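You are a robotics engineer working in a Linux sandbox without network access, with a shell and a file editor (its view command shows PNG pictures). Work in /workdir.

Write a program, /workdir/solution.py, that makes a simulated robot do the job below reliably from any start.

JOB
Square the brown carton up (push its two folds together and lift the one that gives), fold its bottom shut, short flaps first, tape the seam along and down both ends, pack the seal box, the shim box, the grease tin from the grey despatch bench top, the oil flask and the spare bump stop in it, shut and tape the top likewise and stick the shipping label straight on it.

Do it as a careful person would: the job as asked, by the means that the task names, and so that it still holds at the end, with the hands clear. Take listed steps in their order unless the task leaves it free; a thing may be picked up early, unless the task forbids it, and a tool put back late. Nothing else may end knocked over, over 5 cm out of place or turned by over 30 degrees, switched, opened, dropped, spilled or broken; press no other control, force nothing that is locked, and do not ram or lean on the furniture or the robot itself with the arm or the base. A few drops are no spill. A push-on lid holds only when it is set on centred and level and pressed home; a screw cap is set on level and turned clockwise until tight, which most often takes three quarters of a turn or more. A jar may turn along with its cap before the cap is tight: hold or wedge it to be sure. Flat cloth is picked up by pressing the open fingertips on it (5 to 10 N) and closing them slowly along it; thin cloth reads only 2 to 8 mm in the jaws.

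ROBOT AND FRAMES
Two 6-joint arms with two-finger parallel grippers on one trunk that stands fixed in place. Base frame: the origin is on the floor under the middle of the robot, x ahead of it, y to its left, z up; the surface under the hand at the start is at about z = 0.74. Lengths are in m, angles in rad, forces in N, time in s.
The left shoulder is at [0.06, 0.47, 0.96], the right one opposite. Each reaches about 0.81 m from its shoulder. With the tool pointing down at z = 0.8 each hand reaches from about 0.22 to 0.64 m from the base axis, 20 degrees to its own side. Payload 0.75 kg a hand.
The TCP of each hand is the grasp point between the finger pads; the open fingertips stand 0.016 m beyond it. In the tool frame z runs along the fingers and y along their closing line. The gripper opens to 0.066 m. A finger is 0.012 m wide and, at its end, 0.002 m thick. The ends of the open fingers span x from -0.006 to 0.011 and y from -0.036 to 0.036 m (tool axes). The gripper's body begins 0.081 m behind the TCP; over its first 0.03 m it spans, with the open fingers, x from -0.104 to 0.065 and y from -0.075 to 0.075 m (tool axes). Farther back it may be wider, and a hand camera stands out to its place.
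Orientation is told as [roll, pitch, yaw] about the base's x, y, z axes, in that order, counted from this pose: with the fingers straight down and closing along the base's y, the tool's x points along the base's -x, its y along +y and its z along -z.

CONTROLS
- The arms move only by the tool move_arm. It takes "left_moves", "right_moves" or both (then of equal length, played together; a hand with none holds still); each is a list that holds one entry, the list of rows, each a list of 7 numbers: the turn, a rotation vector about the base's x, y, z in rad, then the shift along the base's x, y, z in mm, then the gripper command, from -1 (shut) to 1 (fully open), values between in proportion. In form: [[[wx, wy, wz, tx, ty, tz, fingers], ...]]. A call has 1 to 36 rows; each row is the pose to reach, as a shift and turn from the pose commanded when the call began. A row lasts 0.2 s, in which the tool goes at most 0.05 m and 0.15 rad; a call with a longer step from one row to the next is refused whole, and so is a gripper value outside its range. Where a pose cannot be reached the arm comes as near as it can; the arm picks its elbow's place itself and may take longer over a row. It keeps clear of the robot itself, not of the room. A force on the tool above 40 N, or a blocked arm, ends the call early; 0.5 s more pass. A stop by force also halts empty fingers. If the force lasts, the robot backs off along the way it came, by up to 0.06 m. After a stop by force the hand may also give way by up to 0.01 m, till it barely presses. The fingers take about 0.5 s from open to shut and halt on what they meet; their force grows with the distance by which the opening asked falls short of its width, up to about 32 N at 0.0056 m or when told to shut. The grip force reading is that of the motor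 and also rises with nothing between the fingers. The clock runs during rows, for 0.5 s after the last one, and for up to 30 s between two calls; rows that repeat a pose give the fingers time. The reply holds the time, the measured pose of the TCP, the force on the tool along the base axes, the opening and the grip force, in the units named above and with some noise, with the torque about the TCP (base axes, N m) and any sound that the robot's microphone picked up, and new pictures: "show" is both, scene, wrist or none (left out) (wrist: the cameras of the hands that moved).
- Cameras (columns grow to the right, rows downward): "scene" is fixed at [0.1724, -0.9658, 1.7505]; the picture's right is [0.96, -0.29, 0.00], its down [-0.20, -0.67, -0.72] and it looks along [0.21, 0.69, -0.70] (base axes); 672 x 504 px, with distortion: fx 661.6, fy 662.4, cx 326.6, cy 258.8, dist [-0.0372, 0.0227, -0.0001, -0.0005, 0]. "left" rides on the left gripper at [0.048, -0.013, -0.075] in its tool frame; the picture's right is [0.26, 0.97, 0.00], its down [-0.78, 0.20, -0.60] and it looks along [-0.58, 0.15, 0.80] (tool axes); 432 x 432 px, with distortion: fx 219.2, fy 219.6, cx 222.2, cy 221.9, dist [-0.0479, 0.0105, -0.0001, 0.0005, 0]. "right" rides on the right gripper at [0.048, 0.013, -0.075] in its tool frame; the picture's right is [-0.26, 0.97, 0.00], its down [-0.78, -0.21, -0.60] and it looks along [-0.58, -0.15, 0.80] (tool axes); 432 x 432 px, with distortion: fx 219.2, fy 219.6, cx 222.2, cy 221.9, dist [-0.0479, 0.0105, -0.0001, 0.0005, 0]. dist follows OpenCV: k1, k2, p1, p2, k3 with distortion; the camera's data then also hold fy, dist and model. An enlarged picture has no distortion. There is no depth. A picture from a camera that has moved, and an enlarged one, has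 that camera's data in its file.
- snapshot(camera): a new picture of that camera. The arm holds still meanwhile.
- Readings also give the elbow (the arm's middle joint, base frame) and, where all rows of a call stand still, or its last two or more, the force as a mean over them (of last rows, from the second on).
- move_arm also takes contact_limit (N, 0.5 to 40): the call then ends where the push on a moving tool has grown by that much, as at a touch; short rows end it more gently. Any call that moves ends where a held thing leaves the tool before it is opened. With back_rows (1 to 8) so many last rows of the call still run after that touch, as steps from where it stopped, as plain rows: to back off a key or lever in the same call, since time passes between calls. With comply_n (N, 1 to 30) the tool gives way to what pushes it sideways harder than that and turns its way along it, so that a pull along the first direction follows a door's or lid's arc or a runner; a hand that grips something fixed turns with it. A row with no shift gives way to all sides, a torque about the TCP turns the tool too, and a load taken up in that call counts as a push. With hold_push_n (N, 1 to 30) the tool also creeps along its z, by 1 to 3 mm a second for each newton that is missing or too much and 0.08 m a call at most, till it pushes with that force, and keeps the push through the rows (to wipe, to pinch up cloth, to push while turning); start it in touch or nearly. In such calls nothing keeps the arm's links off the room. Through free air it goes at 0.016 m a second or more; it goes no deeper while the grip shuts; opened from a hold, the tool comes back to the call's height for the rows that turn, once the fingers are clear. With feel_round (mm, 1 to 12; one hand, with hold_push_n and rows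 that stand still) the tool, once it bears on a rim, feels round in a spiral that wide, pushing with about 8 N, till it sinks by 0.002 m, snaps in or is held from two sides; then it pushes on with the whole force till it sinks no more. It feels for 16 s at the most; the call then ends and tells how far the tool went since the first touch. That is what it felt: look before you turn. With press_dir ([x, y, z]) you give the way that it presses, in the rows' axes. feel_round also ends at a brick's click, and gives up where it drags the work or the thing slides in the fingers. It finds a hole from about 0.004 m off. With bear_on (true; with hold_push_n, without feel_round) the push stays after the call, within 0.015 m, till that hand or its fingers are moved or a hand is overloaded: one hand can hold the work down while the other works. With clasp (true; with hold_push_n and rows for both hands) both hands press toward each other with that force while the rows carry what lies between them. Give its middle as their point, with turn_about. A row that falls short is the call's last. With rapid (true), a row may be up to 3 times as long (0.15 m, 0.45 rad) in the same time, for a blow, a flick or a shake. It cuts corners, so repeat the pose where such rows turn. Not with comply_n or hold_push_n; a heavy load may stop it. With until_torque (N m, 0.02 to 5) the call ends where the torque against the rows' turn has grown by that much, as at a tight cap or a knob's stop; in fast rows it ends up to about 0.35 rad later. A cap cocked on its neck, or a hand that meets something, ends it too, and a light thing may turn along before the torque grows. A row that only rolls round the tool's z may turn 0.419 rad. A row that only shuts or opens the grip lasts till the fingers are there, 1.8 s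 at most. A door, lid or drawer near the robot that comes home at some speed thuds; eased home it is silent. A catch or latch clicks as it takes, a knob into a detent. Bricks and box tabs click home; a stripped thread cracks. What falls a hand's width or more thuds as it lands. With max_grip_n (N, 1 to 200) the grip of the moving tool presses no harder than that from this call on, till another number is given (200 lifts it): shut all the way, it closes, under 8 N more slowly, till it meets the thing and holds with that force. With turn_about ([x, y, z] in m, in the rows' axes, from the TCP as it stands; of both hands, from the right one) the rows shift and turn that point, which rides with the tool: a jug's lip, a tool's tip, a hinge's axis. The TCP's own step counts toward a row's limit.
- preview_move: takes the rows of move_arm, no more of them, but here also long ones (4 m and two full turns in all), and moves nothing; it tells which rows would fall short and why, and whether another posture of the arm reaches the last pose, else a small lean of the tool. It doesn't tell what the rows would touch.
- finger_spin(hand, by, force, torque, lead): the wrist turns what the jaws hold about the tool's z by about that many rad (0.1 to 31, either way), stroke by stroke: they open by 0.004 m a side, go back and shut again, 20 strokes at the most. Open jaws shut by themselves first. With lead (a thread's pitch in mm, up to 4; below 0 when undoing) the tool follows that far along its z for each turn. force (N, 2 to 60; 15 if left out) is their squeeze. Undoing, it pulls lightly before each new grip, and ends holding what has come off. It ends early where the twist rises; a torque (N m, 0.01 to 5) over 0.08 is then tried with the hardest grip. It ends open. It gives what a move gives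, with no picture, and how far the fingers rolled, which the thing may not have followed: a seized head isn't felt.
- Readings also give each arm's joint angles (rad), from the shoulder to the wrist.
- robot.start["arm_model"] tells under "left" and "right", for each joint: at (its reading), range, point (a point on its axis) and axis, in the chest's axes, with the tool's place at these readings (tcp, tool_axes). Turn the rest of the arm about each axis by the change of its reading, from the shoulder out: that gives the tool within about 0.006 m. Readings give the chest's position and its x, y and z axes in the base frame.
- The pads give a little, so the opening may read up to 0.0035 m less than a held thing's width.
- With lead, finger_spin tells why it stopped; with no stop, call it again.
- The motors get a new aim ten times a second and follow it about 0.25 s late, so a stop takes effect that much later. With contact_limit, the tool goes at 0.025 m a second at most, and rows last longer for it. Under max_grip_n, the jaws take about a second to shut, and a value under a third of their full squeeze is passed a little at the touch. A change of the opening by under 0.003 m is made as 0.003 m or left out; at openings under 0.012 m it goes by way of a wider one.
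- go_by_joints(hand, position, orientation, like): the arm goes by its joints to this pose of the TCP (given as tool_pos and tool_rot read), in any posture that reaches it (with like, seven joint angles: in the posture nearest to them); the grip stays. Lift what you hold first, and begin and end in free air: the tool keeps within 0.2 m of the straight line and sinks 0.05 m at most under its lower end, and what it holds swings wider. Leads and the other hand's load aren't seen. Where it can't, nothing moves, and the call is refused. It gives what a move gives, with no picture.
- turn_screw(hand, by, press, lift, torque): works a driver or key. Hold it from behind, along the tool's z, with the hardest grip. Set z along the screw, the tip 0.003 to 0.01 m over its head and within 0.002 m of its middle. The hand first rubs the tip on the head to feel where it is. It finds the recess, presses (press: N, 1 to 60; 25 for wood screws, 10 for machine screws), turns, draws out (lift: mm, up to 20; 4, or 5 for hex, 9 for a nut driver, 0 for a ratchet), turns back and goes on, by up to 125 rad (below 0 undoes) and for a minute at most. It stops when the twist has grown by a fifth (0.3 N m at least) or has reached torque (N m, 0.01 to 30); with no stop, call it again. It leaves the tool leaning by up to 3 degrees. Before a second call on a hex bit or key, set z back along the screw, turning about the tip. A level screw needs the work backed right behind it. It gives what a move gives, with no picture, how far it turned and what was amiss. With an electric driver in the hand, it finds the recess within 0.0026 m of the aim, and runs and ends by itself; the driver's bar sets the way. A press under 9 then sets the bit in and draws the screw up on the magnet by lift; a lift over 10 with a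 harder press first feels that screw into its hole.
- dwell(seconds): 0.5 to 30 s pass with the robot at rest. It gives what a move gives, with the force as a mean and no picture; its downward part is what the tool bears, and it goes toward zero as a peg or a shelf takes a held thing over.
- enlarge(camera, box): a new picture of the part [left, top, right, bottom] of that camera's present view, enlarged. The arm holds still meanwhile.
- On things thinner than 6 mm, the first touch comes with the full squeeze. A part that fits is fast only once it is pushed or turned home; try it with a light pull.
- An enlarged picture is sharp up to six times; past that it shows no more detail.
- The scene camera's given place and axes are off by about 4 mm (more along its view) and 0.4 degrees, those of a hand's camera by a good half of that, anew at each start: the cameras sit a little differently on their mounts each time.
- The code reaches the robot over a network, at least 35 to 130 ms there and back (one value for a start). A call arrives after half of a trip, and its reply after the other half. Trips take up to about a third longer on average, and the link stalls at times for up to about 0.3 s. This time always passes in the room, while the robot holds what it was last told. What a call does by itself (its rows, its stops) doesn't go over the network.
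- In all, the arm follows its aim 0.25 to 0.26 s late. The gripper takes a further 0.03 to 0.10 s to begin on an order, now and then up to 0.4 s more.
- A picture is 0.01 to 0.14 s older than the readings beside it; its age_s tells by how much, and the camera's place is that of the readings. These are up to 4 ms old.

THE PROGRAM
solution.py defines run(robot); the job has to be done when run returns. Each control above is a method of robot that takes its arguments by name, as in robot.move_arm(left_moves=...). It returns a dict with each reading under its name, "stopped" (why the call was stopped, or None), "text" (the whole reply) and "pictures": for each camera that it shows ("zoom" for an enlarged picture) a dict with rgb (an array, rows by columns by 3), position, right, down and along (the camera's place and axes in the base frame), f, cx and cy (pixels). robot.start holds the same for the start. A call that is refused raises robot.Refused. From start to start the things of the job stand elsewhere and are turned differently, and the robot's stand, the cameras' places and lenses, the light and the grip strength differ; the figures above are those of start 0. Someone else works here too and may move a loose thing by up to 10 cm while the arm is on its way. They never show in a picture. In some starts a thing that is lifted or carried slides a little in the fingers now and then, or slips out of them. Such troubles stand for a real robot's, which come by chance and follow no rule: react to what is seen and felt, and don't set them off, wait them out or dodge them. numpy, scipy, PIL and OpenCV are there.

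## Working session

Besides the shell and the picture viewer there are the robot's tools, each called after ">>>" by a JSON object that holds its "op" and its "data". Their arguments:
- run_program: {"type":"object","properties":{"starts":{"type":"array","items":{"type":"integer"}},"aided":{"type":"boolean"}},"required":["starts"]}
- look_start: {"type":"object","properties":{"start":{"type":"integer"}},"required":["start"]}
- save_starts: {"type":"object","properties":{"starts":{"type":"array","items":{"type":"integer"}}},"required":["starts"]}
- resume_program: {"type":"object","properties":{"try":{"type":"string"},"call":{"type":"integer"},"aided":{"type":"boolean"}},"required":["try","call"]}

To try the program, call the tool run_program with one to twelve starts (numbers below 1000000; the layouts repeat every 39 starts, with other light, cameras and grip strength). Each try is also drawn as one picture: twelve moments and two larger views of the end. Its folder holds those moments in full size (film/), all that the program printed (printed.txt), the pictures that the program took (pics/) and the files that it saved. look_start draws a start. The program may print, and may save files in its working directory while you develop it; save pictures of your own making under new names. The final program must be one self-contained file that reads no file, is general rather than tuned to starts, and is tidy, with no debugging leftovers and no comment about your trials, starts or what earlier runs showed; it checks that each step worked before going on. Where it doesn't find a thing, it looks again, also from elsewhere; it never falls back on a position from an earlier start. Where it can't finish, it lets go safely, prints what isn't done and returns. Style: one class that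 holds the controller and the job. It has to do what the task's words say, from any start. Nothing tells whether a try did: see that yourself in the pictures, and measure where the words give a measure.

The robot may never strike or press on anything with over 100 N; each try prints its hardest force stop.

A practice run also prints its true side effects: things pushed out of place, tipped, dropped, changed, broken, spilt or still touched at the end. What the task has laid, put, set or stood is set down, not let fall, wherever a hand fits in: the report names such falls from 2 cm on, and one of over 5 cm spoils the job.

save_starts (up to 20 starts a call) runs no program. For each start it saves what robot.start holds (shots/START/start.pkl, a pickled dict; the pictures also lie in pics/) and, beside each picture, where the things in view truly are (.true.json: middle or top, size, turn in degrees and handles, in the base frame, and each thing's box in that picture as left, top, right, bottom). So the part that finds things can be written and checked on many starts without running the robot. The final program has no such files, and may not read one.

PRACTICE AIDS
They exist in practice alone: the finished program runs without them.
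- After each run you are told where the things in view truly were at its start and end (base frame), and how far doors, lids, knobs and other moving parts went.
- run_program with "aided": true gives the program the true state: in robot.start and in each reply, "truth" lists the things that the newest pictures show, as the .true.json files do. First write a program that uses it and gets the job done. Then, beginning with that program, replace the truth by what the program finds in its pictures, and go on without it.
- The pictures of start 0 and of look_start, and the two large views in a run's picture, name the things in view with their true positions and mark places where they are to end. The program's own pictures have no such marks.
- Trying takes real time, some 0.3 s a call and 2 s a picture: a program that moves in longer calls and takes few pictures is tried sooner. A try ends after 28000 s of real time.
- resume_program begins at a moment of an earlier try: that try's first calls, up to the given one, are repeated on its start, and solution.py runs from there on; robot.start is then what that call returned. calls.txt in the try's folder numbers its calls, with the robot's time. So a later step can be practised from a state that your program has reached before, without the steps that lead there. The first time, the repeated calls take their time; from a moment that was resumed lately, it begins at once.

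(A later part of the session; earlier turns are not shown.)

```bash
cd /workdir; cat src/b_vision.py; cat src/d_look.py
```

```text
# ---------------------------------------------------------------- pictures


def arm_foot(hand, errors):
    return shifted(turned(np.eye(4), errors[6:9], shoulder(hand)), errors[9:12])


def true_pose(hand, errors, joints):
    """True tool pose for joint readings. Errors: six joint offsets, the arm's turn and shift, its camera's."""
    return arm_foot(hand, errors) @ forward(hand, joints + errors[:6])


def camera_pose(picture):
    left, _, right = np.linalg.svd(np.array([picture["right"], picture["down"], picture["along"]], float).T)
    return pose(picture["position"], left @ right)


def straighten(picture):
    """The picture's lens matrix and its colours, free of distortion."""
    lens = np.array([[picture["f"], 0, picture["cx"]], [0, picture["f"], picture["cy"]], [0, 0, 1]])
    rgb = picture["rgb"]
    if "dist" in picture:
        real = lens + np.diag([0, picture["fy"] - picture["f"], 0])
        rgb = cv2.undistort(rgb, real, np.array(picture["dist"], float), None, lens)
    return lens, cv2.GaussianBlur(rgb.astype(np.float32), (0, 0), 0.7)


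def bench_colour(view, eye, rgb):
    """The colour of the grey bench in this view, or None if too little of it shows."""
    pixels = np.round(project(view, eye, level_grid((0.25, -0.75), (0.53, 0.35), 0.006, TABLE).reshape(-1, 3)))
    columns, rows = pixels[((pixels >= 0) & (pixels < rgb.shape[1::-1])).all(axis=1)].astype(int).T
    colours = rgb[rows, columns]
    colours = colours[(colours.min(axis=1) > np.maximum(0.75 * colours.max(axis=1), 60)) & (colours[:, 2] > 0.95 * colours[:, 0])]
    if len(colours) < 200:
        return None
    return np.median(colours[colours[:, 1] > 0.7 * np.percentile(colours[:, 1], 80)], axis=0)


def band(value, low, high, soft):
    return np.clip(np.minimum(value - low, high - value) / soft + 0.5, 0, 1)


def colour_maps(rgb):
    """A map of each colour that matters, from a picture in which the bench is 1, 1, 1."""
    hue, saturation, value = np.moveaxis(cv2.cvtColor(rgb, cv2.COLOR_RGB2HSV), 2, 0)
    hue = (hue + 60) % 360 - 60
    maps = {name: band(hue, *hues, 5) * band(saturation, *saturations, 0.1) * band(value, dark, 9, 0.15)
            for name, (hues, saturations, dark) in COLOURS.items()}
    return dict(maps, value=value, warmth=rgb[..., 0] - rgb[..., 2], dark=band(value, -1, 0.6, 0.3),
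                light=np.log(np.clip(cv2.morphologyEx(rgb.min(axis=2), cv2.MORPH_CLOSE, np.ones((5, 5))), 0.7, 1.5)))


def level_grid(low, high, step, height):
    """Points on a level plane; rows run along x and columns along y."""
    return np.stack(np.meshgrid(*[np.arange(a, b, step) for a, b in zip(low, high)], [height], indexing="ij"), -1)[:, :, 0]


def project(view, eye, points):
    local = (np.asarray(points, float) - eye[:3, 3]) @ eye[:3, :3]
    return local[..., :2] / np.maximum(local[..., 2:], 1e-3) * view["lens"][0, 0] + view["lens"][:2, 2]


def sample(image, pixels):
    return map_coordinates(image, [pixels[..., 1], pixels[..., 0]], order=1)


def silhouette(view, eye, boxes):
    mask = np.zeros(view["value"].shape, np.uint8)
    for pixels in project(view, eye, corners(boxes)):
        hull = cv2.convexHull(np.round(np.clip(pixels, -9000, 9000) * 16).astype(np.int32))
        cv2.fillConvexPoly(mask, hull, 1, shift=4)
    return mask


def box_points(boxes, which, spots):
    middles, turns, halves = boxes
    return middles[which] + np.einsum("ni,nij->nj", spots * halves[which], turns[which])


def outline(view, eye, boxes):
    """Points on the boxes' edges that lie on their common outline: boxes, spots, pixels and normals."""
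    which, spots, runs = [], [], []
    for k, half in enumerate(boxes[2]):
        for axis in np.nonzero(half > 0.004)[0]:
            steps = (np.arange(int(half[axis] / 0.005) + 1) + 0.5) / (int(half[axis] / 0.005) + 1) * 2 - 1
            for corner in CUBE[CUBE[:, axis] > 0]:
                spots.append(np.where(np.arange(3) == axis, steps[:, None], corner))
                which += [k] * len(steps)
                runs += [boxes[1][k, axis]] * len(steps)
    which, spots, runs = np.array(which), np.concatenate(spots), np.array(runs)
    points = box_points(boxes, which, spots)
    pixels = project(view, eye, points)
    normals = (project(view, eye, points + 1e-3 * runs) - pixels)[:, ::-1] * [1, -1]
    normals /= np.linalg.norm(normals, axis=1)[:, None] + 1e-9
    beyond = np.einsum("nci,ni->nc", project(view, eye, corners(boxes))[which] - pixels[:, None], normals)
    normals *= -np.sign(beyond.mean(axis=1))[:, None]
    keep = (np.minimum(beyond.max(axis=1), -beyond.min(axis=1)) < 0.01) & ((points - eye[:3, 3]) @ eye[:3, 2] > 0.03)
    mask = silhouette(view, eye, boxes).astype(np.float32)
    for off in (2, 4):
        keep &= sample(mask, pixels + off * normals) < 0.3
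    keep &= sample(view["known"], pixels) > 0.99
    return which[keep], spots[keep], pixels[keep], normals[keep]


def warm_edges(view, pixels, normals, reach):
    """How far along each normal, within reach, a warm colour ends; NaN where it does not."""
    steps = np.arange(-reach - 3, reach + 3.1, 0.5)
    line = pixels[:, None] + normals[:, None] * steps[:, None]
    warmth, known = sample(view["warmth"], line), sample(view["known"], line) > 0.99
    fall = warmth[:, 4:-8] - warmth[:, 8:-4]
    fall *= known[:, :-12] & known[:, 12:] & (warmth[:, :-12] > 0.1) & (warmth[:, 12:] < 0.5 * warmth[:, :-12])
    weighted = fall / np.maximum(warmth[:, :-12], 0.2) / (1 + 0.7 * (steps[6:-6] / reach) ** 2)
    best = np.clip(weighted.argmax(axis=1), 1, fall.shape[1] - 2)
    before, peak, after = (fall[np.arange(len(best)), best + k] for k in (-1, 0, 1))
    offset = steps[6:-6][best] + np.clip(0.25 * (before - after) / np.minimum(before - 2 * peak + after, -1e-6), -1, 1)
    return np.where((peak > 0.04) & (before > 0) & (after > 0), offset, np.nan)


def fit_outline(views, scene, spread, reaches, start=None):
    """Fits a warm coloured thing's outline to views. scene(x) gives its boxes and the cameras' poses.

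    Returns x, whose parts lie about 0 by spread, and the share of the visible outline that fits.
    """
    x, spread = np.zeros(len(spread)) if start is None else np.array(start, float), np.array(spread, float)
    for reach in reaches:
        (boxes, eyes), edges, count = scene(x), [], 0
        for view, eye in zip(views, eyes):
            which, spots, pixels, normals = outline(view, eye, boxes)
            scale = view["lens"][0, 0] / np.linalg.norm(boxes[0].mean(axis=0) - eye[:3, 3])
            offsets = warm_edges(view, pixels, normals, max(2.0, round(reach * scale)))
            found = np.isfinite(offsets)
            edges.append((which[found], spots[found], (pixels + normals * offsets[:, None])[found], normals[found], scale))
            count += len(found)

        def misfit(guess):
            boxes, eyes = scene(guess)
            return np.concatenate([((project(view, eye, box_points(boxes, which, spots)) - pixels) * normals).sum(axis=1) / scale
                                   for view, eye, (which, spots, pixels, normals, scale) in zip(views, eyes, edges)])

        for _ in range(3):
            gaps = misfit(x)
            slopes = np.array([misfit(x + step) - gaps for step in np.diag(1e-3 * spread)]).T / 1e-3
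            weights = 1 / (1 + (4 * gaps / reach) ** 2) / (0.6 * reach) ** 2
            normal = slopes.T @ (weights[:, None] * slopes) + np.eye(len(x))
            x -= spread * np.linalg.solve(normal, slopes.T @ (weights * gaps) + x / spread)
    return x, np.sum(np.abs(misfit(x)) < 0.002) / max(count, 20)


def search(score, spread, rounds=7, count=60):
    """Seeks the best scoring x near 0 by ever narrower random draws."""
    chance, x, spread = np.random.default_rng(0), np.zeros(len(spread)), np.array(spread, float)
    for _ in range(rounds):
        draws = np.r_[[x], x + spread * chance.normal(size=(count, len(x)))]
        best = draws[np.argsort([-score(draw) for draw in draws])[:count // 6]]
        x, spread = best.mean(axis=0), 0.3 * spread + 0.7 * best.std(axis=0)
    return x


def from_above(views, eyes, names, height, low, high, step):
    """The views' mean of each named map on a level plane, the plane's points and how well each is seen."""
    grid = level_grid(low, high, step, height)
    sums, total = np.zeros((len(names), *grid.shape[:2]), np.float32), np.zeros(grid.shape[:2], np.float32)
    for view, eye in zip(views, eyes):
        pixels = project(view, eye, grid).astype(np.float32)
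        distance = np.linalg.norm(grid - eye[:3, 3], axis=2)
        weight = cv2.remap(view["known"], pixels, None, cv2.INTER_LINEAR) * ((eye[2, 3] - height) / distance) ** 4
        weight *= np.minimum(view["lens"][0, 0] / distance / 1000, 1.5) ** 2
        sums += [weight * cv2.remap(view[name], pixels, None, cv2.INTER_LINEAR) for name in names]
        total += weight
    return dict(zip(names, sums / (total + 1e-4))), grid, total


def patch(shape, points):
    """Which points lie in a disc or a rectangle."""
    local = points - shape[:2]
    return np.linalg.norm(local, axis=-1) < shape[2] if len(shape) == 3 else (np.abs(local) < shape[2:]).all(axis=-1)


def match(maps, grid, pattern, angles):
    """The best place for a pattern in maps from above: its score and its frame."""
    step = grid[1, 0, 0] - grid[0, 0, 0]
    size = max(np.linalg.norm(shape[:2]) + np.linalg.norm(shape[2:]) for _, _, shape, *_ in pattern)
    line = step * np.arange(-int(size / step), int(size / step) + 1)
    best = -np.inf, None
    for angle in angles:
        points = np.stack(np.meshgrid(line, line, indexing="ij"), -1) @ rot(Z * angle)[:2, :2]
        kernels = {}
        for name, weight, shape, *holes in pattern:
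            part = patch(np.array(shape), points) & ~np.any([patch(np.array(hole), points) for hole in holes], axis=0)
            kernels[name] = kernels.get(name, 0) + weight * part / part.sum()
        score = sum(cv2.filter2D(maps[name], -1, kernel, borderType=cv2.BORDER_REPLICATE) for name, kernel in kernels.items())
        if score.max() > best[0]:
            best = score.max(), pose(grid[np.unravel_index(score.argmax(), score.shape)], rot(Z * angle))
    return best

    # ------------------------------------------------------------ looking

    def picture(self, camera, box=None):
        """A view through a camera, with the parts that the arms hide marked as not known."""
        if box is None:
            reply = self.call("snapshot", camera=camera)
        else:
            reply = self.call("enlarge", camera=camera, box=[int(edge) for edge in box])
        picture = next(iter(reply["pictures"].values()))
        lens, rgb = straighten(picture)
        view = dict(lens=lens, camera=camera, mount=camera_pose(picture))
        if camera in SIDE:
            view.update(joints=self.joints(camera), mount=inverse(self.reading(camera)) @ view["mount"])
        eye, hidden = self.eye(view), np.zeros(rgb.shape[:2], np.uint8)
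        grey = bench_colour(view, eye, rgb)
        self.grey[camera] = self.grey[camera] if grey is None else grey
        view.update(colour_maps(rgb / self.grey[camera]))
        for hand in SIDE:
            middles, radii = arm_balls(hand, self.joints(hand))
            for middle, radius in zip(middles, radii):
                depth = (middle - eye[:3, 3]) @ eye[:3, 2]
                if depth > 0.02 and (hand != camera or radius < 0.03 and depth < 0.11):
                    size = (radius + (0.004 if hand == camera else 0.015)) / depth * view["lens"][0, 0]
                    cv2.circle(hidden, np.clip(project(view, eye, middle), -9000, 9000).astype(int).tolist(), int(size), 1, -1)
        hidden &= view["value"] < 0.7
        view["known"] = 1 - cv2.dilate(hidden, np.ones((5, 5))).astype(np.float32)
        return view

    def eye(self, view, errors=None):
        """Where the view's camera truly was."""
        camera = view["camera"]
        errors = (errors or self.errors)[camera]
        mount = nudged(view["mount"], errors[12:])
        return true_pose(camera, errors, view["joints"]) @ mount if camera in SIDE else mount

    def above(self, views, names, height, low, high, step):
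        return from_above(views, [self.eye(view) for view in views], names, height, low, high, step)

    def facing(self, hand, place, target, roll=0.0):
        """Tool pose with the hand's camera at place and target in the part of its picture that the fingers leave free."""
        mount = self.mount[hand]
        sight = axes(mount[:3, :3] @ [0, -0.4, 1], X)
        home = unit((shoulder(hand) - place) * [1, 1, 0])
        turn = axes(np.asarray(target) - place, rot(Z * roll) @ home - 0.3 * Z) @ sight.T
        return pose(place - turn @ mount[:3, 3], turn)

    def viewpoints(self, hand, target, places, rolls=(0, 0.6, -0.6, 1.2, -1.2)):
        """Those poses for a look at target from these places that the arm can take in free air."""
        for place in places:
            for roll in rolls:
                frame = self.facing(hand, np.array(place, float), target, roll)
                joints, margin = joints_for(hand, frame)
                if margin > 0.12 and self.clearance(hand, joints) > 0.035:
                    yield frame

    def look(self, hand, target, places):
        """A view of target from the first of these places that the hand can get to, as a list."""
        for frame in self.viewpoints(hand, target, places):
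            self.travel(**{hand: frame})
            return [self.picture(hand)]
        return []

    def withdraw(self, *hands):
        """Takes hands up and to their own sides."""
        self.travel(**{hand: pose([0.26, 0.36 * SIDE[hand] - 0.12, 1.06], TOOL_DOWN) for hand in hands})

    def overview(self):
        """Views that together show the whole bench."""
        views = []
        for hand, targets in (("right", [(0.42, -0.6), (0.48, -0.22)]), ("left", [(0.36, -0.04), (0.55, 0.2), (0.32, 0.28)])):
            for x, y in targets:
                places = [(x - back, y + SIDE[hand] * 0.04, z) for back in (0.06, 0.1, 0.15) for z in (1.14, 1.2)]
                views += self.look(hand, [x, y, TABLE], places)
            self.withdraw(hand)
        return views + [self.picture("scene")]

    def views_of(self, target, hands, turn=0.0):
        """Views of target by these hands, each from its own side, and by the scene camera."""
        frames = {}
        for hand in hands:
            way = bearing(shoulder(hand) - target) + SIDE[hand] * turn
            places = [target + out * heading(way + aside) + up * Z
                      for out, up in ((0.22, 0.3), (0.27, 0.26), (0.16, 0.35)) for aside in (0, 0.4, -0.4)]
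            frames.update({hand: frame for frame in islice(self.viewpoints(hand, target, places), 1)})
        if frames:
            self.travel(**frames)
        return [self.picture(camera) for camera in [*frames, "scene"]]

    def calibrate(self, views):
        """Finds the flat carton and, from views of it in many postures, how the arms and cameras truly stand."""
        views = list(views)
        maps, grid, _ = self.above(views, ["card"], TABLE + 0.007, (0.05, -0.75), (0.8, 0.25), 0.005)
        score, fold = match(maps, grid, BLANK, np.arange(-170, -9, 4) * DEG)
        if score < 0.4:
            raise Trouble("the flat carton was not found")
        middle, fold = fold[:3, 3], fold @ pose([-(LENGTH + WIDTH) / 2, 0, -0.007])
        chance = np.random.default_rng(0)
        for hand in ("right", "left"):
            places = middle + chance.uniform([-0.28, -0.3, 0.22], [0.06, 0.36, 0.42], (150, 3))
            frames = list(self.viewpoints(hand, middle, places, (-1.3, -0.6, 0, 0.6, 1.3)))
            postures = np.array([joints_for(hand, frame)[0] for frame in frames]) * [2, 2, 2, 1, 1, 0.7]
            nearest, chosen = np.linalg.norm(postures - postures.mean(axis=0), axis=1), []
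            for _ in range(7):
                chosen.append(nearest.argmax())
                nearest = np.minimum(nearest, np.linalg.norm(postures - postures[chosen[-1]], axis=1))
            for k in sorted(chosen, key=lambda k: postures[k, 5]):
                self.travel(**{hand: frames[k]})
                views.append(self.picture(hand))
            self.withdraw(hand)

        def errors(x):
            return {"left": x[4:22], "right": x[22:40], "scene": np.r_[np.zeros(12), x[40:]]}

        def scene(x):
            corner = 2 * DEG + x[3]
            return carton_panels(lying(slid(fold, x), corner), corner), [self.eye(view, errors(x)) for view in views]

        arm = [0.012] * 3 + [0.05] * 3 + [0.007] * 3 + [0.01] * 3 + [0.003] * 3 + [0.005] * 3
        spread = [0.05, 0.05, 0.2, 0.004] + arm + arm + [0.005] * 3 + [0.007] * 3
        x, share = fit_outline(views, scene, spread, (0.06, 0.04, 0.02, 0.01, 0.005, 0.003, 0.002))
        if share < 0.5:
            raise Trouble("the cameras' views of the flat carton do not agree")
        self.errors = errors(x)
        self.goal = {hand: self.tool(hand) for hand in SIDE}
        self.note_carton(lying(slid(fold, x), 2 * DEG), 2 * DEG, np.zeros(8))

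    def note_carton(self, frame, corner, flaps):
        self.carton, self.corner, self.flaps = grounded(frame, corner, flaps), corner, np.array(flaps)
        self.blocks["carton"] = carton_block(self.carton, corner, flaps)

    def locate(self, hands=SIDE, corner=0.1, flaps=0.05):
        """Looks where the carton is and how it is folded. Corner and flaps tell how unsure these angles are."""
        spread = np.r_[0.03, 0.03, 0.15, corner, np.broadcast_to(flaps, 4)]
        for turn in (0, 0.6, -0.5):
            views = self.views_of(self.carton[:3, 3], hands, turn)
            eyes = [self.eye(view) for view in views]
            worth = [(view["card"] + view["tape"] - 0.5) * view["known"] * (np.linalg.norm((eye - self.carton)[:3, 3]) / view["lens"][0, 0]) ** 2
                     for view, eye in zip(views, eyes)]

            def state(x):
                angles = self.corner + x[3], self.flaps + np.r_[x[4:], np.zeros(4)]
                return grounded(slid(self.carton, x), *angles), *angles

            def cover(x):
                boxes = carton_panels(*state(x))
                return sum(cv2.sumElems(part * silhouette(view, eye, boxes))[0] for view, eye, part in zip(views, eyes, worth))

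            starts = [np.zeros(8), search(cover, spread * (1 + 3 * abs(turn)))]
            fits = [fit_outline(views, lambda x: (carton_panels(*state(x)), eyes), spread, (0.02, 0.01, 0.005, 0.003), start)
                    for start in starts]
            x, share = max(fits, key=lambda fit: fit[1])
            if share > 0.45:
                self.note_carton(*state(x))
                return share
        raise Trouble("the carton was not found in the shape that it should have")

    def find(self, name, views, low, high, step, angles=np.arange(0, 360, 10) * DEG):
        """Where a thing stands on the bench within these bounds, or None."""
        length, width, height, pattern = THINGS[name]
        maps, grid, _ = self.above(views, {part[0] for part in pattern}, TABLE + height, low, high, step)
        score, frame = match(maps, grid, pattern, [0] if length == width else angles)
        return shifted(frame, -height * Z) if score > 0.52 else None

    def find_near(self, name, views, place, within=0.13):
        """Finds a thing near a place, first roughly and then closely, and notes where it is."""
        size = THINGS[name][0] + 0.02
        place = self.find(name, views, place[:2, 3] - size - within, place[:2, 3] + size + within, 0.003)
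        if place is not None:
            angles = bearing(place[:, 0]) + np.arange(-10, 10.1) * DEG
            place = self.find(name, views, place[:2, 3] - size, place[:2, 3] + size, 0.0012, angles)
        if place is not None:
            self.places[name], self.blocks[name] = place, thing_block(name, place)
        return place

    def spot(self, name):
        """Looks for a thing from close by where it was last, then from elsewhere, then all over the bench."""
        if name in self.places:
            target = apply(self.places[name], THINGS[name][2] * Z)
            hand = min(SIDE, key=lambda hand: np.linalg.norm(target - shoulder(hand)) - 0.03 * SIDE[hand])
            way = bearing(shoulder(hand) - target)
            for aside, height in ((0, 0.25), (1.2, 0.32), (-1.2, 0.32)):
                places = [target + out * heading(way + aside) + height * Z for out in (0.04, 0.08, 0.12, 0.17, 0.22)]
                if self.find_near(name, self.look(hand, target, places), self.places[name]) is not None:
                    return self.places[name]
        if self.find_near(name, self.overview(), pose([0.45, -0.55 if name == "tape gun" else 0, TABLE]), 0.45) is None:
            raise Trouble(f"the {name} was not found")
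        return self.places[name]
```

```bash
cd /workdir; cat src/e_bench.py; cat dev/lab.py; cat mk.sh res.sh; cat dev/h2.py
```

```text
    # ------------------------------------------------------------ the bench and the places for the work

    def survey(self):
        """Finds the carton, the bench's edges, the leaflet's board and everything else."""
        views = self.overview()
        self.calibrate(views)
        maps, grid, _ = self.above(views, ["card", "grey", "light"], TABLE, (0.12, -0.6), (0.85, 0.6), 0.004)
        top, step = np.maximum(maps["card"], maps["grey"]), [1, 1, 1, -1, -1, -1]
        self.near_edge = grid[np.convolve(top[:70, 25:200].mean(axis=1), step, "valid").argmax() + 3, 0, 0]
        self.left_edge = grid[0, np.convolve(top[50:120, 190:].mean(axis=0), step, "valid").argmin() + 193, 1]
        foot = match({name: maps[name][90:, :225] for name in maps}, grid[90:, :225], BOARD, np.arange(-15, 16, 2) * DEG)[1]
        self.blocks["board"] = board(foot, 0.215)
        for name in THINGS:
            if self.find_near(name, views, pose([0.45, -0.6 if name == "tape gun" else 0.1, TABLE]), 0.35) is None:
                self.spot(name)
        del self.blocks["unseen"]

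    def sweep(self, poses, points):
        """Balls that cover these hand poses and carton points, and the arms' least margin."""
        middles, radii, least = [np.reshape(points, (-1, 3))], [np.full(np.size(points) // 3, 0.005)], np.inf
        for hand, frame in poses:
            joints, margin = joints_for(hand, frame)
            balls = arm_balls(hand, joints)
            middles, radii, least = middles + [balls[0]], radii + [balls[1]], min(least, margin)
        return np.concatenate(middles), np.concatenate(radii), least

    def best_place(self, places, needs, fixed=("label", "tape gun", "board", "stand")):
        """The first of the places where the work has room and is within reach, else the one that comes nearest to it."""
        best = -np.inf, None, None
        for place in places:
            middles, radii, margin = self.sweep(*needs(place))
            gap = min((block_gap(self.blocks[name], middles) - radii).min() for name in fixed)
            merit = min(gap, margin / 7, 0.02)
            if merit > best[0] + 0.001:
                best = merit, place, (middles, radii)
            if merit >= 0.02:
                break
        return best[1:]

    def places_near(self, x, y, degrees, height, turns):
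        """Frames on the bench about a wanted one, nearest first."""
        steps = product((0, 0.02, 0.04, -0.02), np.arange(-0.18, 0.07, 0.02), turns)
        steps = sorted(steps, key=lambda step: np.linalg.norm(np.array(step) * [1.3, 1, 0.003]))
        return [standing(x + dx, y + dy, (degrees + turn) * DEG, height) for dx, dy, turn in steps]

    def plan(self):
        """Chooses the places for squaring, taping and packing, and notes what part of the bench they take."""

        def clasps(spot, way, gap=0.04):
            return [(hand, at_end_wall(hand, frame, spot, tilt, gap)) for frame, tilt in way for hand in SIDE]

        def squaring(fold):
            poses = [("left", at_left_fold(fold, -0.02, 0, 51 * DEG)), ("right", at_right_fold(fold, 0, -0.015)),
                     ("right", hooked(fold, 20 * DEG, -0.02)), ("right", hooked(fold, 137 * DEG))]
            spot, way = standing_up(lying(fold, np.pi / 2))
            points = [carton_points(lying(fold, corner), corner) for corner in np.array([2, 135]) * DEG]
            return poses + clasps(spot, way[::2]) + clasps(*shifting(way[-1][0], way[-1][0]))[:2], points

        def taping(low):
            poses, held = [], gun_grasp(52)
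            for carton in (low, shifted(low, FLAP[0] * Z - CARD * Z)):
                poses += clasps(0.025 * Z, [(carton, 56 * DEG)])
                poses += [(hand, on(hand, carton, degrees)) for hand in SIDE
                          for on, degrees in ((on_short_flap, 0), (on_short_flap, 150), (on_long_flap, 0), (on_long_flap, 90))]
                poses += [("left", beside_seam(carton, 0)), ("right", gun_frame(carton, 0.14, 0, 90) @ held)]
                poses += [("right", gun_frame(carton, x, z, dip) @ held) for x, z, dip in ((0.14, 0.1, 90), (-0.15, 0, 35), (-0.16, 0, 56))]
            gun = [apply(gun_frame(low, x, 0, dip), GUN_BALLS[:, :3] + [0.02, 0.04, 0]) for x, dip in ((0.14, 90), (-0.16, 56))]
            return poses, np.concatenate([carton_points(low, flaps=np.r_[OPEN, SHUT]), *gun])

        def packing(carton):
            poses = [("left", shifted(in_slot(carton, name), rise * Z)) for name in SLOTS for rise in (0, 0.1)]
            poses += clasps(*turning_over(shifted(self.work_place, FLAP[0] * Z), carton), 0)[4::3]
            poses += clasps(0.025 * Z, [(carton, 56 * DEG)]) + clasps(-0.025 * Z, [(carton @ pose(axes=rot(X * np.pi)), -34 * DEG)])
            return poses, carton_points(carton, flaps=np.r_[OPEN, SHUT])

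        edge = self.near_edge
        self.fold_place, first = self.best_place(self.places_near(max(0.37, edge + 0.11), 0.04, -90, 0, (0, 8, -8, 16, -16)), squaring)
        self.work_place, second = self.best_place(self.places_near(max(0.35, edge + 0.12), -0.1, -38, ON_END, (0, 8, -8, -16)), taping)
        self.pack_place, third = self.best_place(self.places_near(max(0.35, edge + 0.13), -0.05, -68, ON_END, (0, 8, -8, 16)), packing)
        stood = standing_up(lying(self.fold_place, np.pi / 2))[1][-1][0]
        points = [carton_points(lying(fold, 0.03), 0.03) for fold in self.drag_way()]
        points += [carton_points(blend(*ends, share)) for ends in ((stood, self.work_place), (self.pack_place, self.work_place))
                   for share in (0, 0.3, 0.6)]
        middles, radii = (np.concatenate(parts) for parts in zip(first, second, third, self.sweep([], points)[:2]))
        low = middles[:, 2] - radii < TABLE + 0.05
        self.taken = middles[low, :2], radii[low]

    def spare_room(self, name, place):
        """How far an item at this place is from the part of the bench that the work takes."""
        middles, radii = self.taken
        frame, half = thing_block(name, place)
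        return (block_gap((frame, half), np.c_[middles, np.full(len(radii), frame[2, 3])]) - radii).min()

    # ------------------------------------------------------------ items

    def merit(self, hand, frame, blocks):
        """How well a hand can get to a pose among blocks: its least gap or joint margin, in m, up to 12 mm."""
        joints, margin = joints_for(hand, frame)
        if margin < 0:
            return margin
        middles, radii = arm_balls(hand, joints)
        gap = min((block_gap(block, middles) - radii).min() for block in blocks)
        return min(gap, margin / 10, joints_for(hand, leaned(hand, shifted(frame, 0.06 * Z)), joints)[1] / 5, 0.012)

    def around(self, name, **instead):
        """The blocks round a thing; the hands' fingertips may come down to the bench and to flat card."""
        blocks = {**self.blocks, **instead}
        return [(shifted(frame, -0.01 * Z), half) if other == "bench" or other == "carton" and min(half) < 0.01 else (frame, half)
                for other, (frame, half) in blocks.items() if other != name]

    def grasps(self, name, hand, place, leans, blocks):
        """Usable tool poses round an item at this place, the most fitting first."""
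        length, width, height, _ = THINGS[name]
        middle = np.array([-0.008 * (name == "oil flask"), 0, height / 2])
        home = bearing(place[:3, 3] - shoulder(hand)) - bearing(place[:, 0])
        turns = home + np.arange(0, 360, 20) * DEG if length == width else np.array([0, np.pi])
        found = []
        for lean, tilt, turn in product(leans, (0, 12, -12) if length != width else [0], turns):
            grasp = pose(middle, rot(Z * turn) @ hand_axes(lean, tilt)) @ pose(-FINGERTIP)
            merit = self.merit(hand, place @ grasp, blocks)
            if merit > -0.002:
                found.append((merit - 2e-4 * (abs(lean - leans[0]) + abs(tilt)) - 1e-3 * abs(wrap(turn - home)), grasp))
        return [grasp for _, grasp in sorted(found, key=lambda entry: -entry[0])]

    def packing_grasps(self, name, place, offsets=(0, 10, -10, 20, -20)):
        """Grasps by which an item can be set level into the carton when that stands ready for packing."""
        blocks = self.around(name, carton=carton_block(self.pack_place, np.pi / 2, np.r_[OPEN, SHUT]))
        return self.grasps(name, "left", place, SLOTS[name][2] + np.array(offsets), blocks)

    def pick(self, name, hand, choose, force):
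        """Grips a thing by the grasp that choose gives for its place, with a last look on the way down."""
        for _ in range(4):
            place = self.places[name]
            grasp = choose(place)
            self.travel(grip={hand: 1}, **{hand: place @ grasp @ pose(-0.09 * Z)})
            if self.find_near(name, [self.picture(hand)], place) is None:
                self.spot(name)
            elif np.abs(difference(place, self.places[name]) * [1, 1, 0, 0, 0, 0.1]).max() < 0.015:
                break
        else:
            raise Trouble(f"the {name} is not where it was seen")
        target = self.places[name] @ grasp
        self.move(free=[hand], **{hand: target @ pose(-0.045 * Z)})
        self.settle(hand)
        self.move(speed=0.05, **{hand: target})
        self.move(grip={hand: -1}, rest=7, options={"max_grip_n": force})
        self.held[hand] = name, inverse(self.tool(hand)) @ self.places[name]
        del self.blocks[name]

    def holds(self, hand):
        """Whether the jaws stand at the width of what they should hold."""
        name = self.held[hand][0]
        return -0.011 < self.opening(hand) - (0.022 if name == "tape gun" else 2 * THINGS[name][1]) < 0.005

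    def take_item(self, name, hand, choose):
        """Picks an item up, after a look at how it sits between the fingers."""
        self.pick(name, hand, choose, 10)
        meant = self.held[hand][1]
        place = self.find_near(name, [self.picture(hand)], self.places[name], 0.02)
        self.blocks.pop(name, None)
        if place is not None:
            self.held[hand] = name, inverse(self.tool(hand)) @ place
        if not self.holds(hand) or np.linalg.norm((self.held[hand][1] - meant)[:3, 3]) > 0.015:
            self.release(hand)
            raise Trouble(f"the {name} was not gripped properly")
        self.move(speed=0.1, free=[hand], **{hand: self.raised(hand, 0.07)})

    def release(self, hand, gap=0.008):
        """Opens the jaws a little, and notes where the thing now stands."""
        name, frame = self.held.pop(hand)
        place = self.tool(hand) @ frame
        self.places[name] = standing(*place[:2, 3], bearing(place[:, 0]), 0)
        self.blocks[name] = thing_block(name, self.places[name])
        self.move(grip={hand: min(1.0, (self.opening(hand) + gap + 0.002) / 0.033 - 1)}, rest=3)

    def set_down(self, hand, place):
        """Sets what the hand holds down on the bench."""
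        name, frame = self.held[hand]
        target = shifted(place @ inverse(frame), 0.001 * Z)
        self.travel(**{hand: leaned(hand, shifted(target, 0.07 * Z))})
        self.move(free=[hand], **{hand: shifted(target, 0.02 * Z)})
        self.move(speed=0.02, **{hand: target})
        if not self.holds(hand):
            raise Trouble(f"the {name} slipped out")
        self.release(hand, 0.016)
        self.move(free=[hand], speed=0.1, **{hand: [self.back_off(hand, 0.04), leaned(hand, shifted(self.back_off(hand, 0.04), 0.05 * Z))]})

    def ready(self, name, place):
        return self.spare_room(name, place) > 0.015 and len(self.packing_grasps(name, place)) > 0

    def parking(self, name, hand, grasp, final=True):
        """A free place for an item held by this grasp: out of the work's way if final, else just nearer to the left arm."""
        size, blocks = THINGS[name][0], self.around(name)
        spots = level_grid((max(self.near_edge, 0.2) + size + 0.01, -0.2), (0.66, self.left_edge - size - 0.005), 0.02, TABLE).reshape(-1, 3)
        others = [block for other, block in self.blocks.items() if other not in (name, "bench")]
        free = np.min([block_gap(block, spots + 0.01 * Z) for block in others], axis=0) - size
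        away = (np.linalg.norm(spots[:, None, :2] - self.taken[0], axis=2) - self.taken[1]).min(axis=1) - size
        far = np.linalg.norm((spots - shoulder("left"))[:, :2], axis=1)
        now = np.linalg.norm((self.places[name][:3, 3] - shoulder("left"))[:2])
        usable = (free > 0.012) & (away > 0.005 if final else far < now - 0.06)
        worth = np.minimum(free, 0.035) + final * np.minimum(away, 0.04) - (0.1 if final else 1) * np.abs(far - 0.35)
        for k in sorted(np.nonzero(usable)[0], key=lambda k: -worth[k])[:60]:
            home = bearing(spots[k] - shoulder(hand)) - bearing(-grasp[:, 0])
            for turn in (0, 0.7, -0.7, 1.5, -1.5, 2.3, -2.3):
                place = standing(*spots[k, :2], home + turn, 0)
                if self.merit(hand, place @ grasp, blocks) > 0.006 and (not final or self.ready(name, place)):
                    return place
        return None

    def park(self, name):
        """Moves an item out of the work's way, or at least towards the left arm."""
        self.spot(name)
        if self.ready(name, self.places[name]):
            return
        lean = SLOTS[name][2]
        for final, (hand, leans) in product((True, False), (("left", [max(lean, 0), 10, 25, 40, 50, -20]), ("right", [45, 30, 15, 0]))):
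            for grasp in self.grasps(name, hand, self.places[name], leans, self.around(name))[:4]:
                place = self.parking(name, hand, grasp, final)
                if place is not None:
                    self.withdraw(OTHER[hand])
                    self.take_item(name, hand, lambda seen: self.checked(name, hand, seen, grasp))
                    return self.set_down(hand, place)
        raise Trouble(f"there is no way to move the {name} aside")

    def checked(self, name, hand, place, grasp):
        if self.merit(hand, place @ grasp, self.around(name)) < -0.006:
            raise Trouble(f"the {name} cannot be gripped as planned")
        return grasp

    def clear_bench(self):
        """Moves aside the items that are in the work's way or that could not be packed from where they are."""
        for _ in range(4):
            names = [name for name in SLOTS if not self.ready(name, self.places[name])]
            for name in sorted(names, key=lambda name: -self.places[name][1, 3]):
                try:
                    self.park(name)
                except Trouble as trouble:
                    self.recover(trouble)
        for name in SLOTS:
            if self.spare_room(name, self.places[name]) < 0:
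                raise Trouble(f"the {name} is still in the way")
"""dev wrapper round src/*: logging, truth, checkpoints"""
from scipy.optimize import least_squares
import glob,pickle,os,sys,json,time
for _f in sorted(glob.glob('/workdir/src/*.py')):
    if os.path.basename(_f)[0] in 'ab': exec(compile(open(_f).read(),_f,'exec'))
_fs=[f for f in sorted(glob.glob('/workdir/src/*.py')) if os.path.basename(f)[0] not in 'abz']
_t=''.join(open(f).read() for f in _fs); open('/workdir/tmp/_cls.py','w').write(_t); exec(compile(_t,'/workdir/tmp/_cls.py','exec'))
np.set_printoptions(precision=3,suppress=True,linewidth=200)
WALLS=('front','right','back','left')
NOSAVE=('robot','out','views','raw')
class Lab(Packer):
    def __init__(s,robot,resume=None):
        s.robot=robot; s.out=open('log.txt','w'); s.views=[]
        if resume:
            s.__dict__.update(pickle.load(open(glob.glob(f'/workdir/runs/{resume[0]}*/ck_{resume[1]}.pkl')[0],'rb'))); s.state.update(robot.start); return
        super().__init__(robot); s.n=0; s.truth={}; s.true_flaps=np.zeros(8); s.take(robot.start)
    def dry(s): return 'Fake' in str(s.robot)
    def p(s,*a): print(f'[{s.n} {s.state.get("time_s"):.0f}]',*a,file=s.out,flush=True)
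    def take(s,r):
        s.fresh={t['name'].replace('brown carton ','').replace('brown ',''):t for t in r.get('truth',[]) or []}; s.truth.update(s.fresh)
    def call(s,name,**k):
        r=super().call(name,**k); s.n+=1; s.take(r); s.raw=r
        ex=[l[:160] for l in r['text'].split('\n') if not l.startswith(('time_s','left_','right_','chest','left joints','right joints','taken','stops so')) and name!='enlarge']
        if ex: s.p('text',ex)
        return r
    def picture(s,camera,box=None):
        v=super().picture(camera,box); v['n']=s.n
        s.views.append(dict(n=s.n,camera=camera,box=box,picture=next(iter(s.raw['pictures'].values())),state={k:a for k,a in s.state.items() if k not in('pictures','text','truth')},truth=s.fresh,tag=getattr(s,'tag',''))); return v
    def st(s,*a,hands=SIDE):
        s.p(*a,*[f"{h[0].upper()} {s.tool(h)[:3,3]} e{((s.tool(h)-s.goal[h])[:3,3]*1e3).round(0)} F{np.round(s.state[h+'_force']).astype(int)} o{s.state[h+'_opening']:.4f}" for h in hands])
    def true_carton(s):
        """frame with z to the bottom flaps, corner angle, flaps (bottom, top)"""
        T=s.truth; th=[T[w]['now'] if w!='back wall' else 180-T[w]['now'] for w in('left wall','right wall','back wall') if w in T]; th=np.mean(th)*DEG if th else np.pi/2
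        names=['carton','right wall','back wall','left wall']+[f'{w} {e} flap' for e in('bottom','top') for w in WALLS]
        for k,n in enumerate(names[4:]):
            if n in T: s.true_flaps[k]=T[n]['now']*DEG
        M=carton_panels(np.eye(4),th,s.true_flaps)[0]; K=[k for k,n in enumerate(names) if n in T]
        if len(K)<3: return None,th,s.true_flaps
        A=M[K]; B=np.array([T[names[k]]['centre'] for k in K]); R=Rotation.align_vectors(B-B.mean(0),A-A.mean(0))[0].as_matrix()
        return pose(B.mean(0)-R@A.mean(0),R),th,s.true_flaps.copy()
    def tell(s,tag='',cams=('scene',)):
        if cams: s.truth={}
        for c in cams: s.picture(c)
        C,th,f=s.true_carton(); T=s.truth; fl=' '.join(e[0]+'['+' '.join(f"{T[f'{w} {e} flap']['now']:.0f}" if f'{w} {e} flap' in T else '?' for w in WALLS)+']' for e in('bottom','top'))
        s.p(tag,*(() if C is None else ('TRUE',C[:3,3],f'{bearing(C[:3,0])/DEG:.1f}','z',C[:3,2].round(2))),f'th{th/DEG:.0f}',fl); return C,th,f
    def ck(s,name):
        s.call('dwell',seconds=0.5); d={k:v for k,v in s.__dict__.items() if k not in NOSAVE}; d['state']={k:v for k,v in s.state.items() if k!='pictures'}
        pickle.dump(d,open(f'ck_{name}.pkl','wb')); s.p('CK',name,s.n)
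    def save(s): pickle.dump(dict(views=s.views,**{k:v for k,v in s.__dict__.items() if k in('errors','grey','mount','fold')}),open('views.pkl','wb'))
class Replay(Lab):
    """offline access to the pictures of a run"""
    def __init__(s,run):
        s.dir=glob.glob(f'/workdir/runs/{run}')[0]; d=pickle.load(open(s.dir+'/views.pkl','rb')); s.saved=d.pop('views'); s.__dict__.update(d); s.n=0; s.out=sys.stdout; s.truth={}; s.true_flaps=np.zeros(8)
        for v in s.saved: s.truth.update(v['truth'])
    def call(s,name,**k): return dict(pictures={'x':s.cur['picture']})
    def get(s,v):
        s.cur=v; s.state=v['state']; w=Packer.picture(s,v['camera']); w.update(n=v['n'],raw=v,tag=v['tag'],level=s.grey[v['camera']]); return w
def rgb_of(view):
    p=view['raw']['picture']; L=view['lens']
    return cv2.undistort(p['rgb'],L+np.diag([0,p['fy']-p['f'],0]),np.array(p['dist'],float),None,L) if 'dist' in p else p['rgb'].copy()
def sheet(ims,cols,path='/workdir/tmp/m1.png',scale=1.):
    ims=[cv2.resize(i,None,fx=scale,fy=scale,interpolation=cv2.INTER_AREA) for i in ims]
    h=max(i.shape[0] for i in ims); w=max(i.shape[1] for i in ims); M=np.zeros((h*-(-len(ims)//cols),w*cols,3),np.uint8)
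    for k,i in enumerate(ims): M[k//cols*h:k//cols*h+i.shape[0],k%cols*w:k%cols*w+i.shape[1]]=i if i.ndim==3 else i[...,None]
    cv2.imwrite(path,M[...,::-1])
def overlay(s,view,boxes):
    im=rgb_of(view); im[view['known']<.5]=im[view['known']<.5]//2+np.uint8([0,0,70])
    if boxes is not None:
        w,sp,px,n=outline(view,s.eye(view),boxes); o=warm_edges(view,px,n,2.)
        for u,k in zip(px,o): cv2.circle(im,np.round(u).astype(int).tolist(),1,(0,255,0) if np.isfinite(k) else (255,0,255),-1)
    return im
#!/bin/bash
printf "import sys\nsys.dont_write_bytecode=True\nsys.path.insert(0,'/workdir/dev')\nfrom $1 import run\n" > /workdir/solution.py
#!/bin/bash
# res.sh pattern start stop step cols scale
cd /workdir; R=$(ls -d runs/* | sort -V | tail -1); cut -c1-230 $R/log.txt | grep -v 'stops so far' | tail -${N:-60}; [ -n "$1" ] && python3 dev/m.py $(basename $R) "$@"; true
from lab import *
ITEMS=('seal box','shim box','grease tin','oil flask','spare bump stop')
def run(robot):
    s=Lab(robot)
    try:
        v,share=s.calibrate(); c=s.truth.get('carton'); s.p('share',share,c and (apply(s.fold,[.12,0,0])-c['centre'],c['yaw'],bearing(s.fold[:3,0])/DEG))
        s.tag='survey'
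        for h,tg,pl in(('right',[.42,-.6,TABLE],[(.36,-.58,1.15)]),('right',[.55,-.15,TABLE],[(.42,-.2,1.15)])): s.look(h,tg,pl)
        s.tag='gun'; g=s.truth.get('red tape gun')
        if g: c=np.array(g['centre']); s.look('right',c,[c+[-.02,0,.28],c+[-.05,0,.33]])
        s.withdraw('right'); s.tag='survey'
        for h,tg,pl in(('left',[.33,-.02,TABLE],[(.28,.0,1.12)]),('left',[.3,.27,TABLE],[(.27,.25,1.12)]),('left',[.55,.22,TABLE],[(.47,.22,1.12),(.4,.15,1.15)])): s.look(h,tg,pl)
        for n in ITEMS+('shipping label',):
            if n not in s.truth: s.p('missing',n); continue
            c=np.array(s.truth[n]['centre']); s.tag=n; to=unit((shoulder('left')-c)*[1,1,0])
            if not s.look('left',c,[c+to*d+Z*h for d in(0,.04,.08,.12,.16,.2) for h in(.23,.27)]): s.p('no look',n)
    except Trouble as e: s.p('TROUBLE',e)
    s.save()
```

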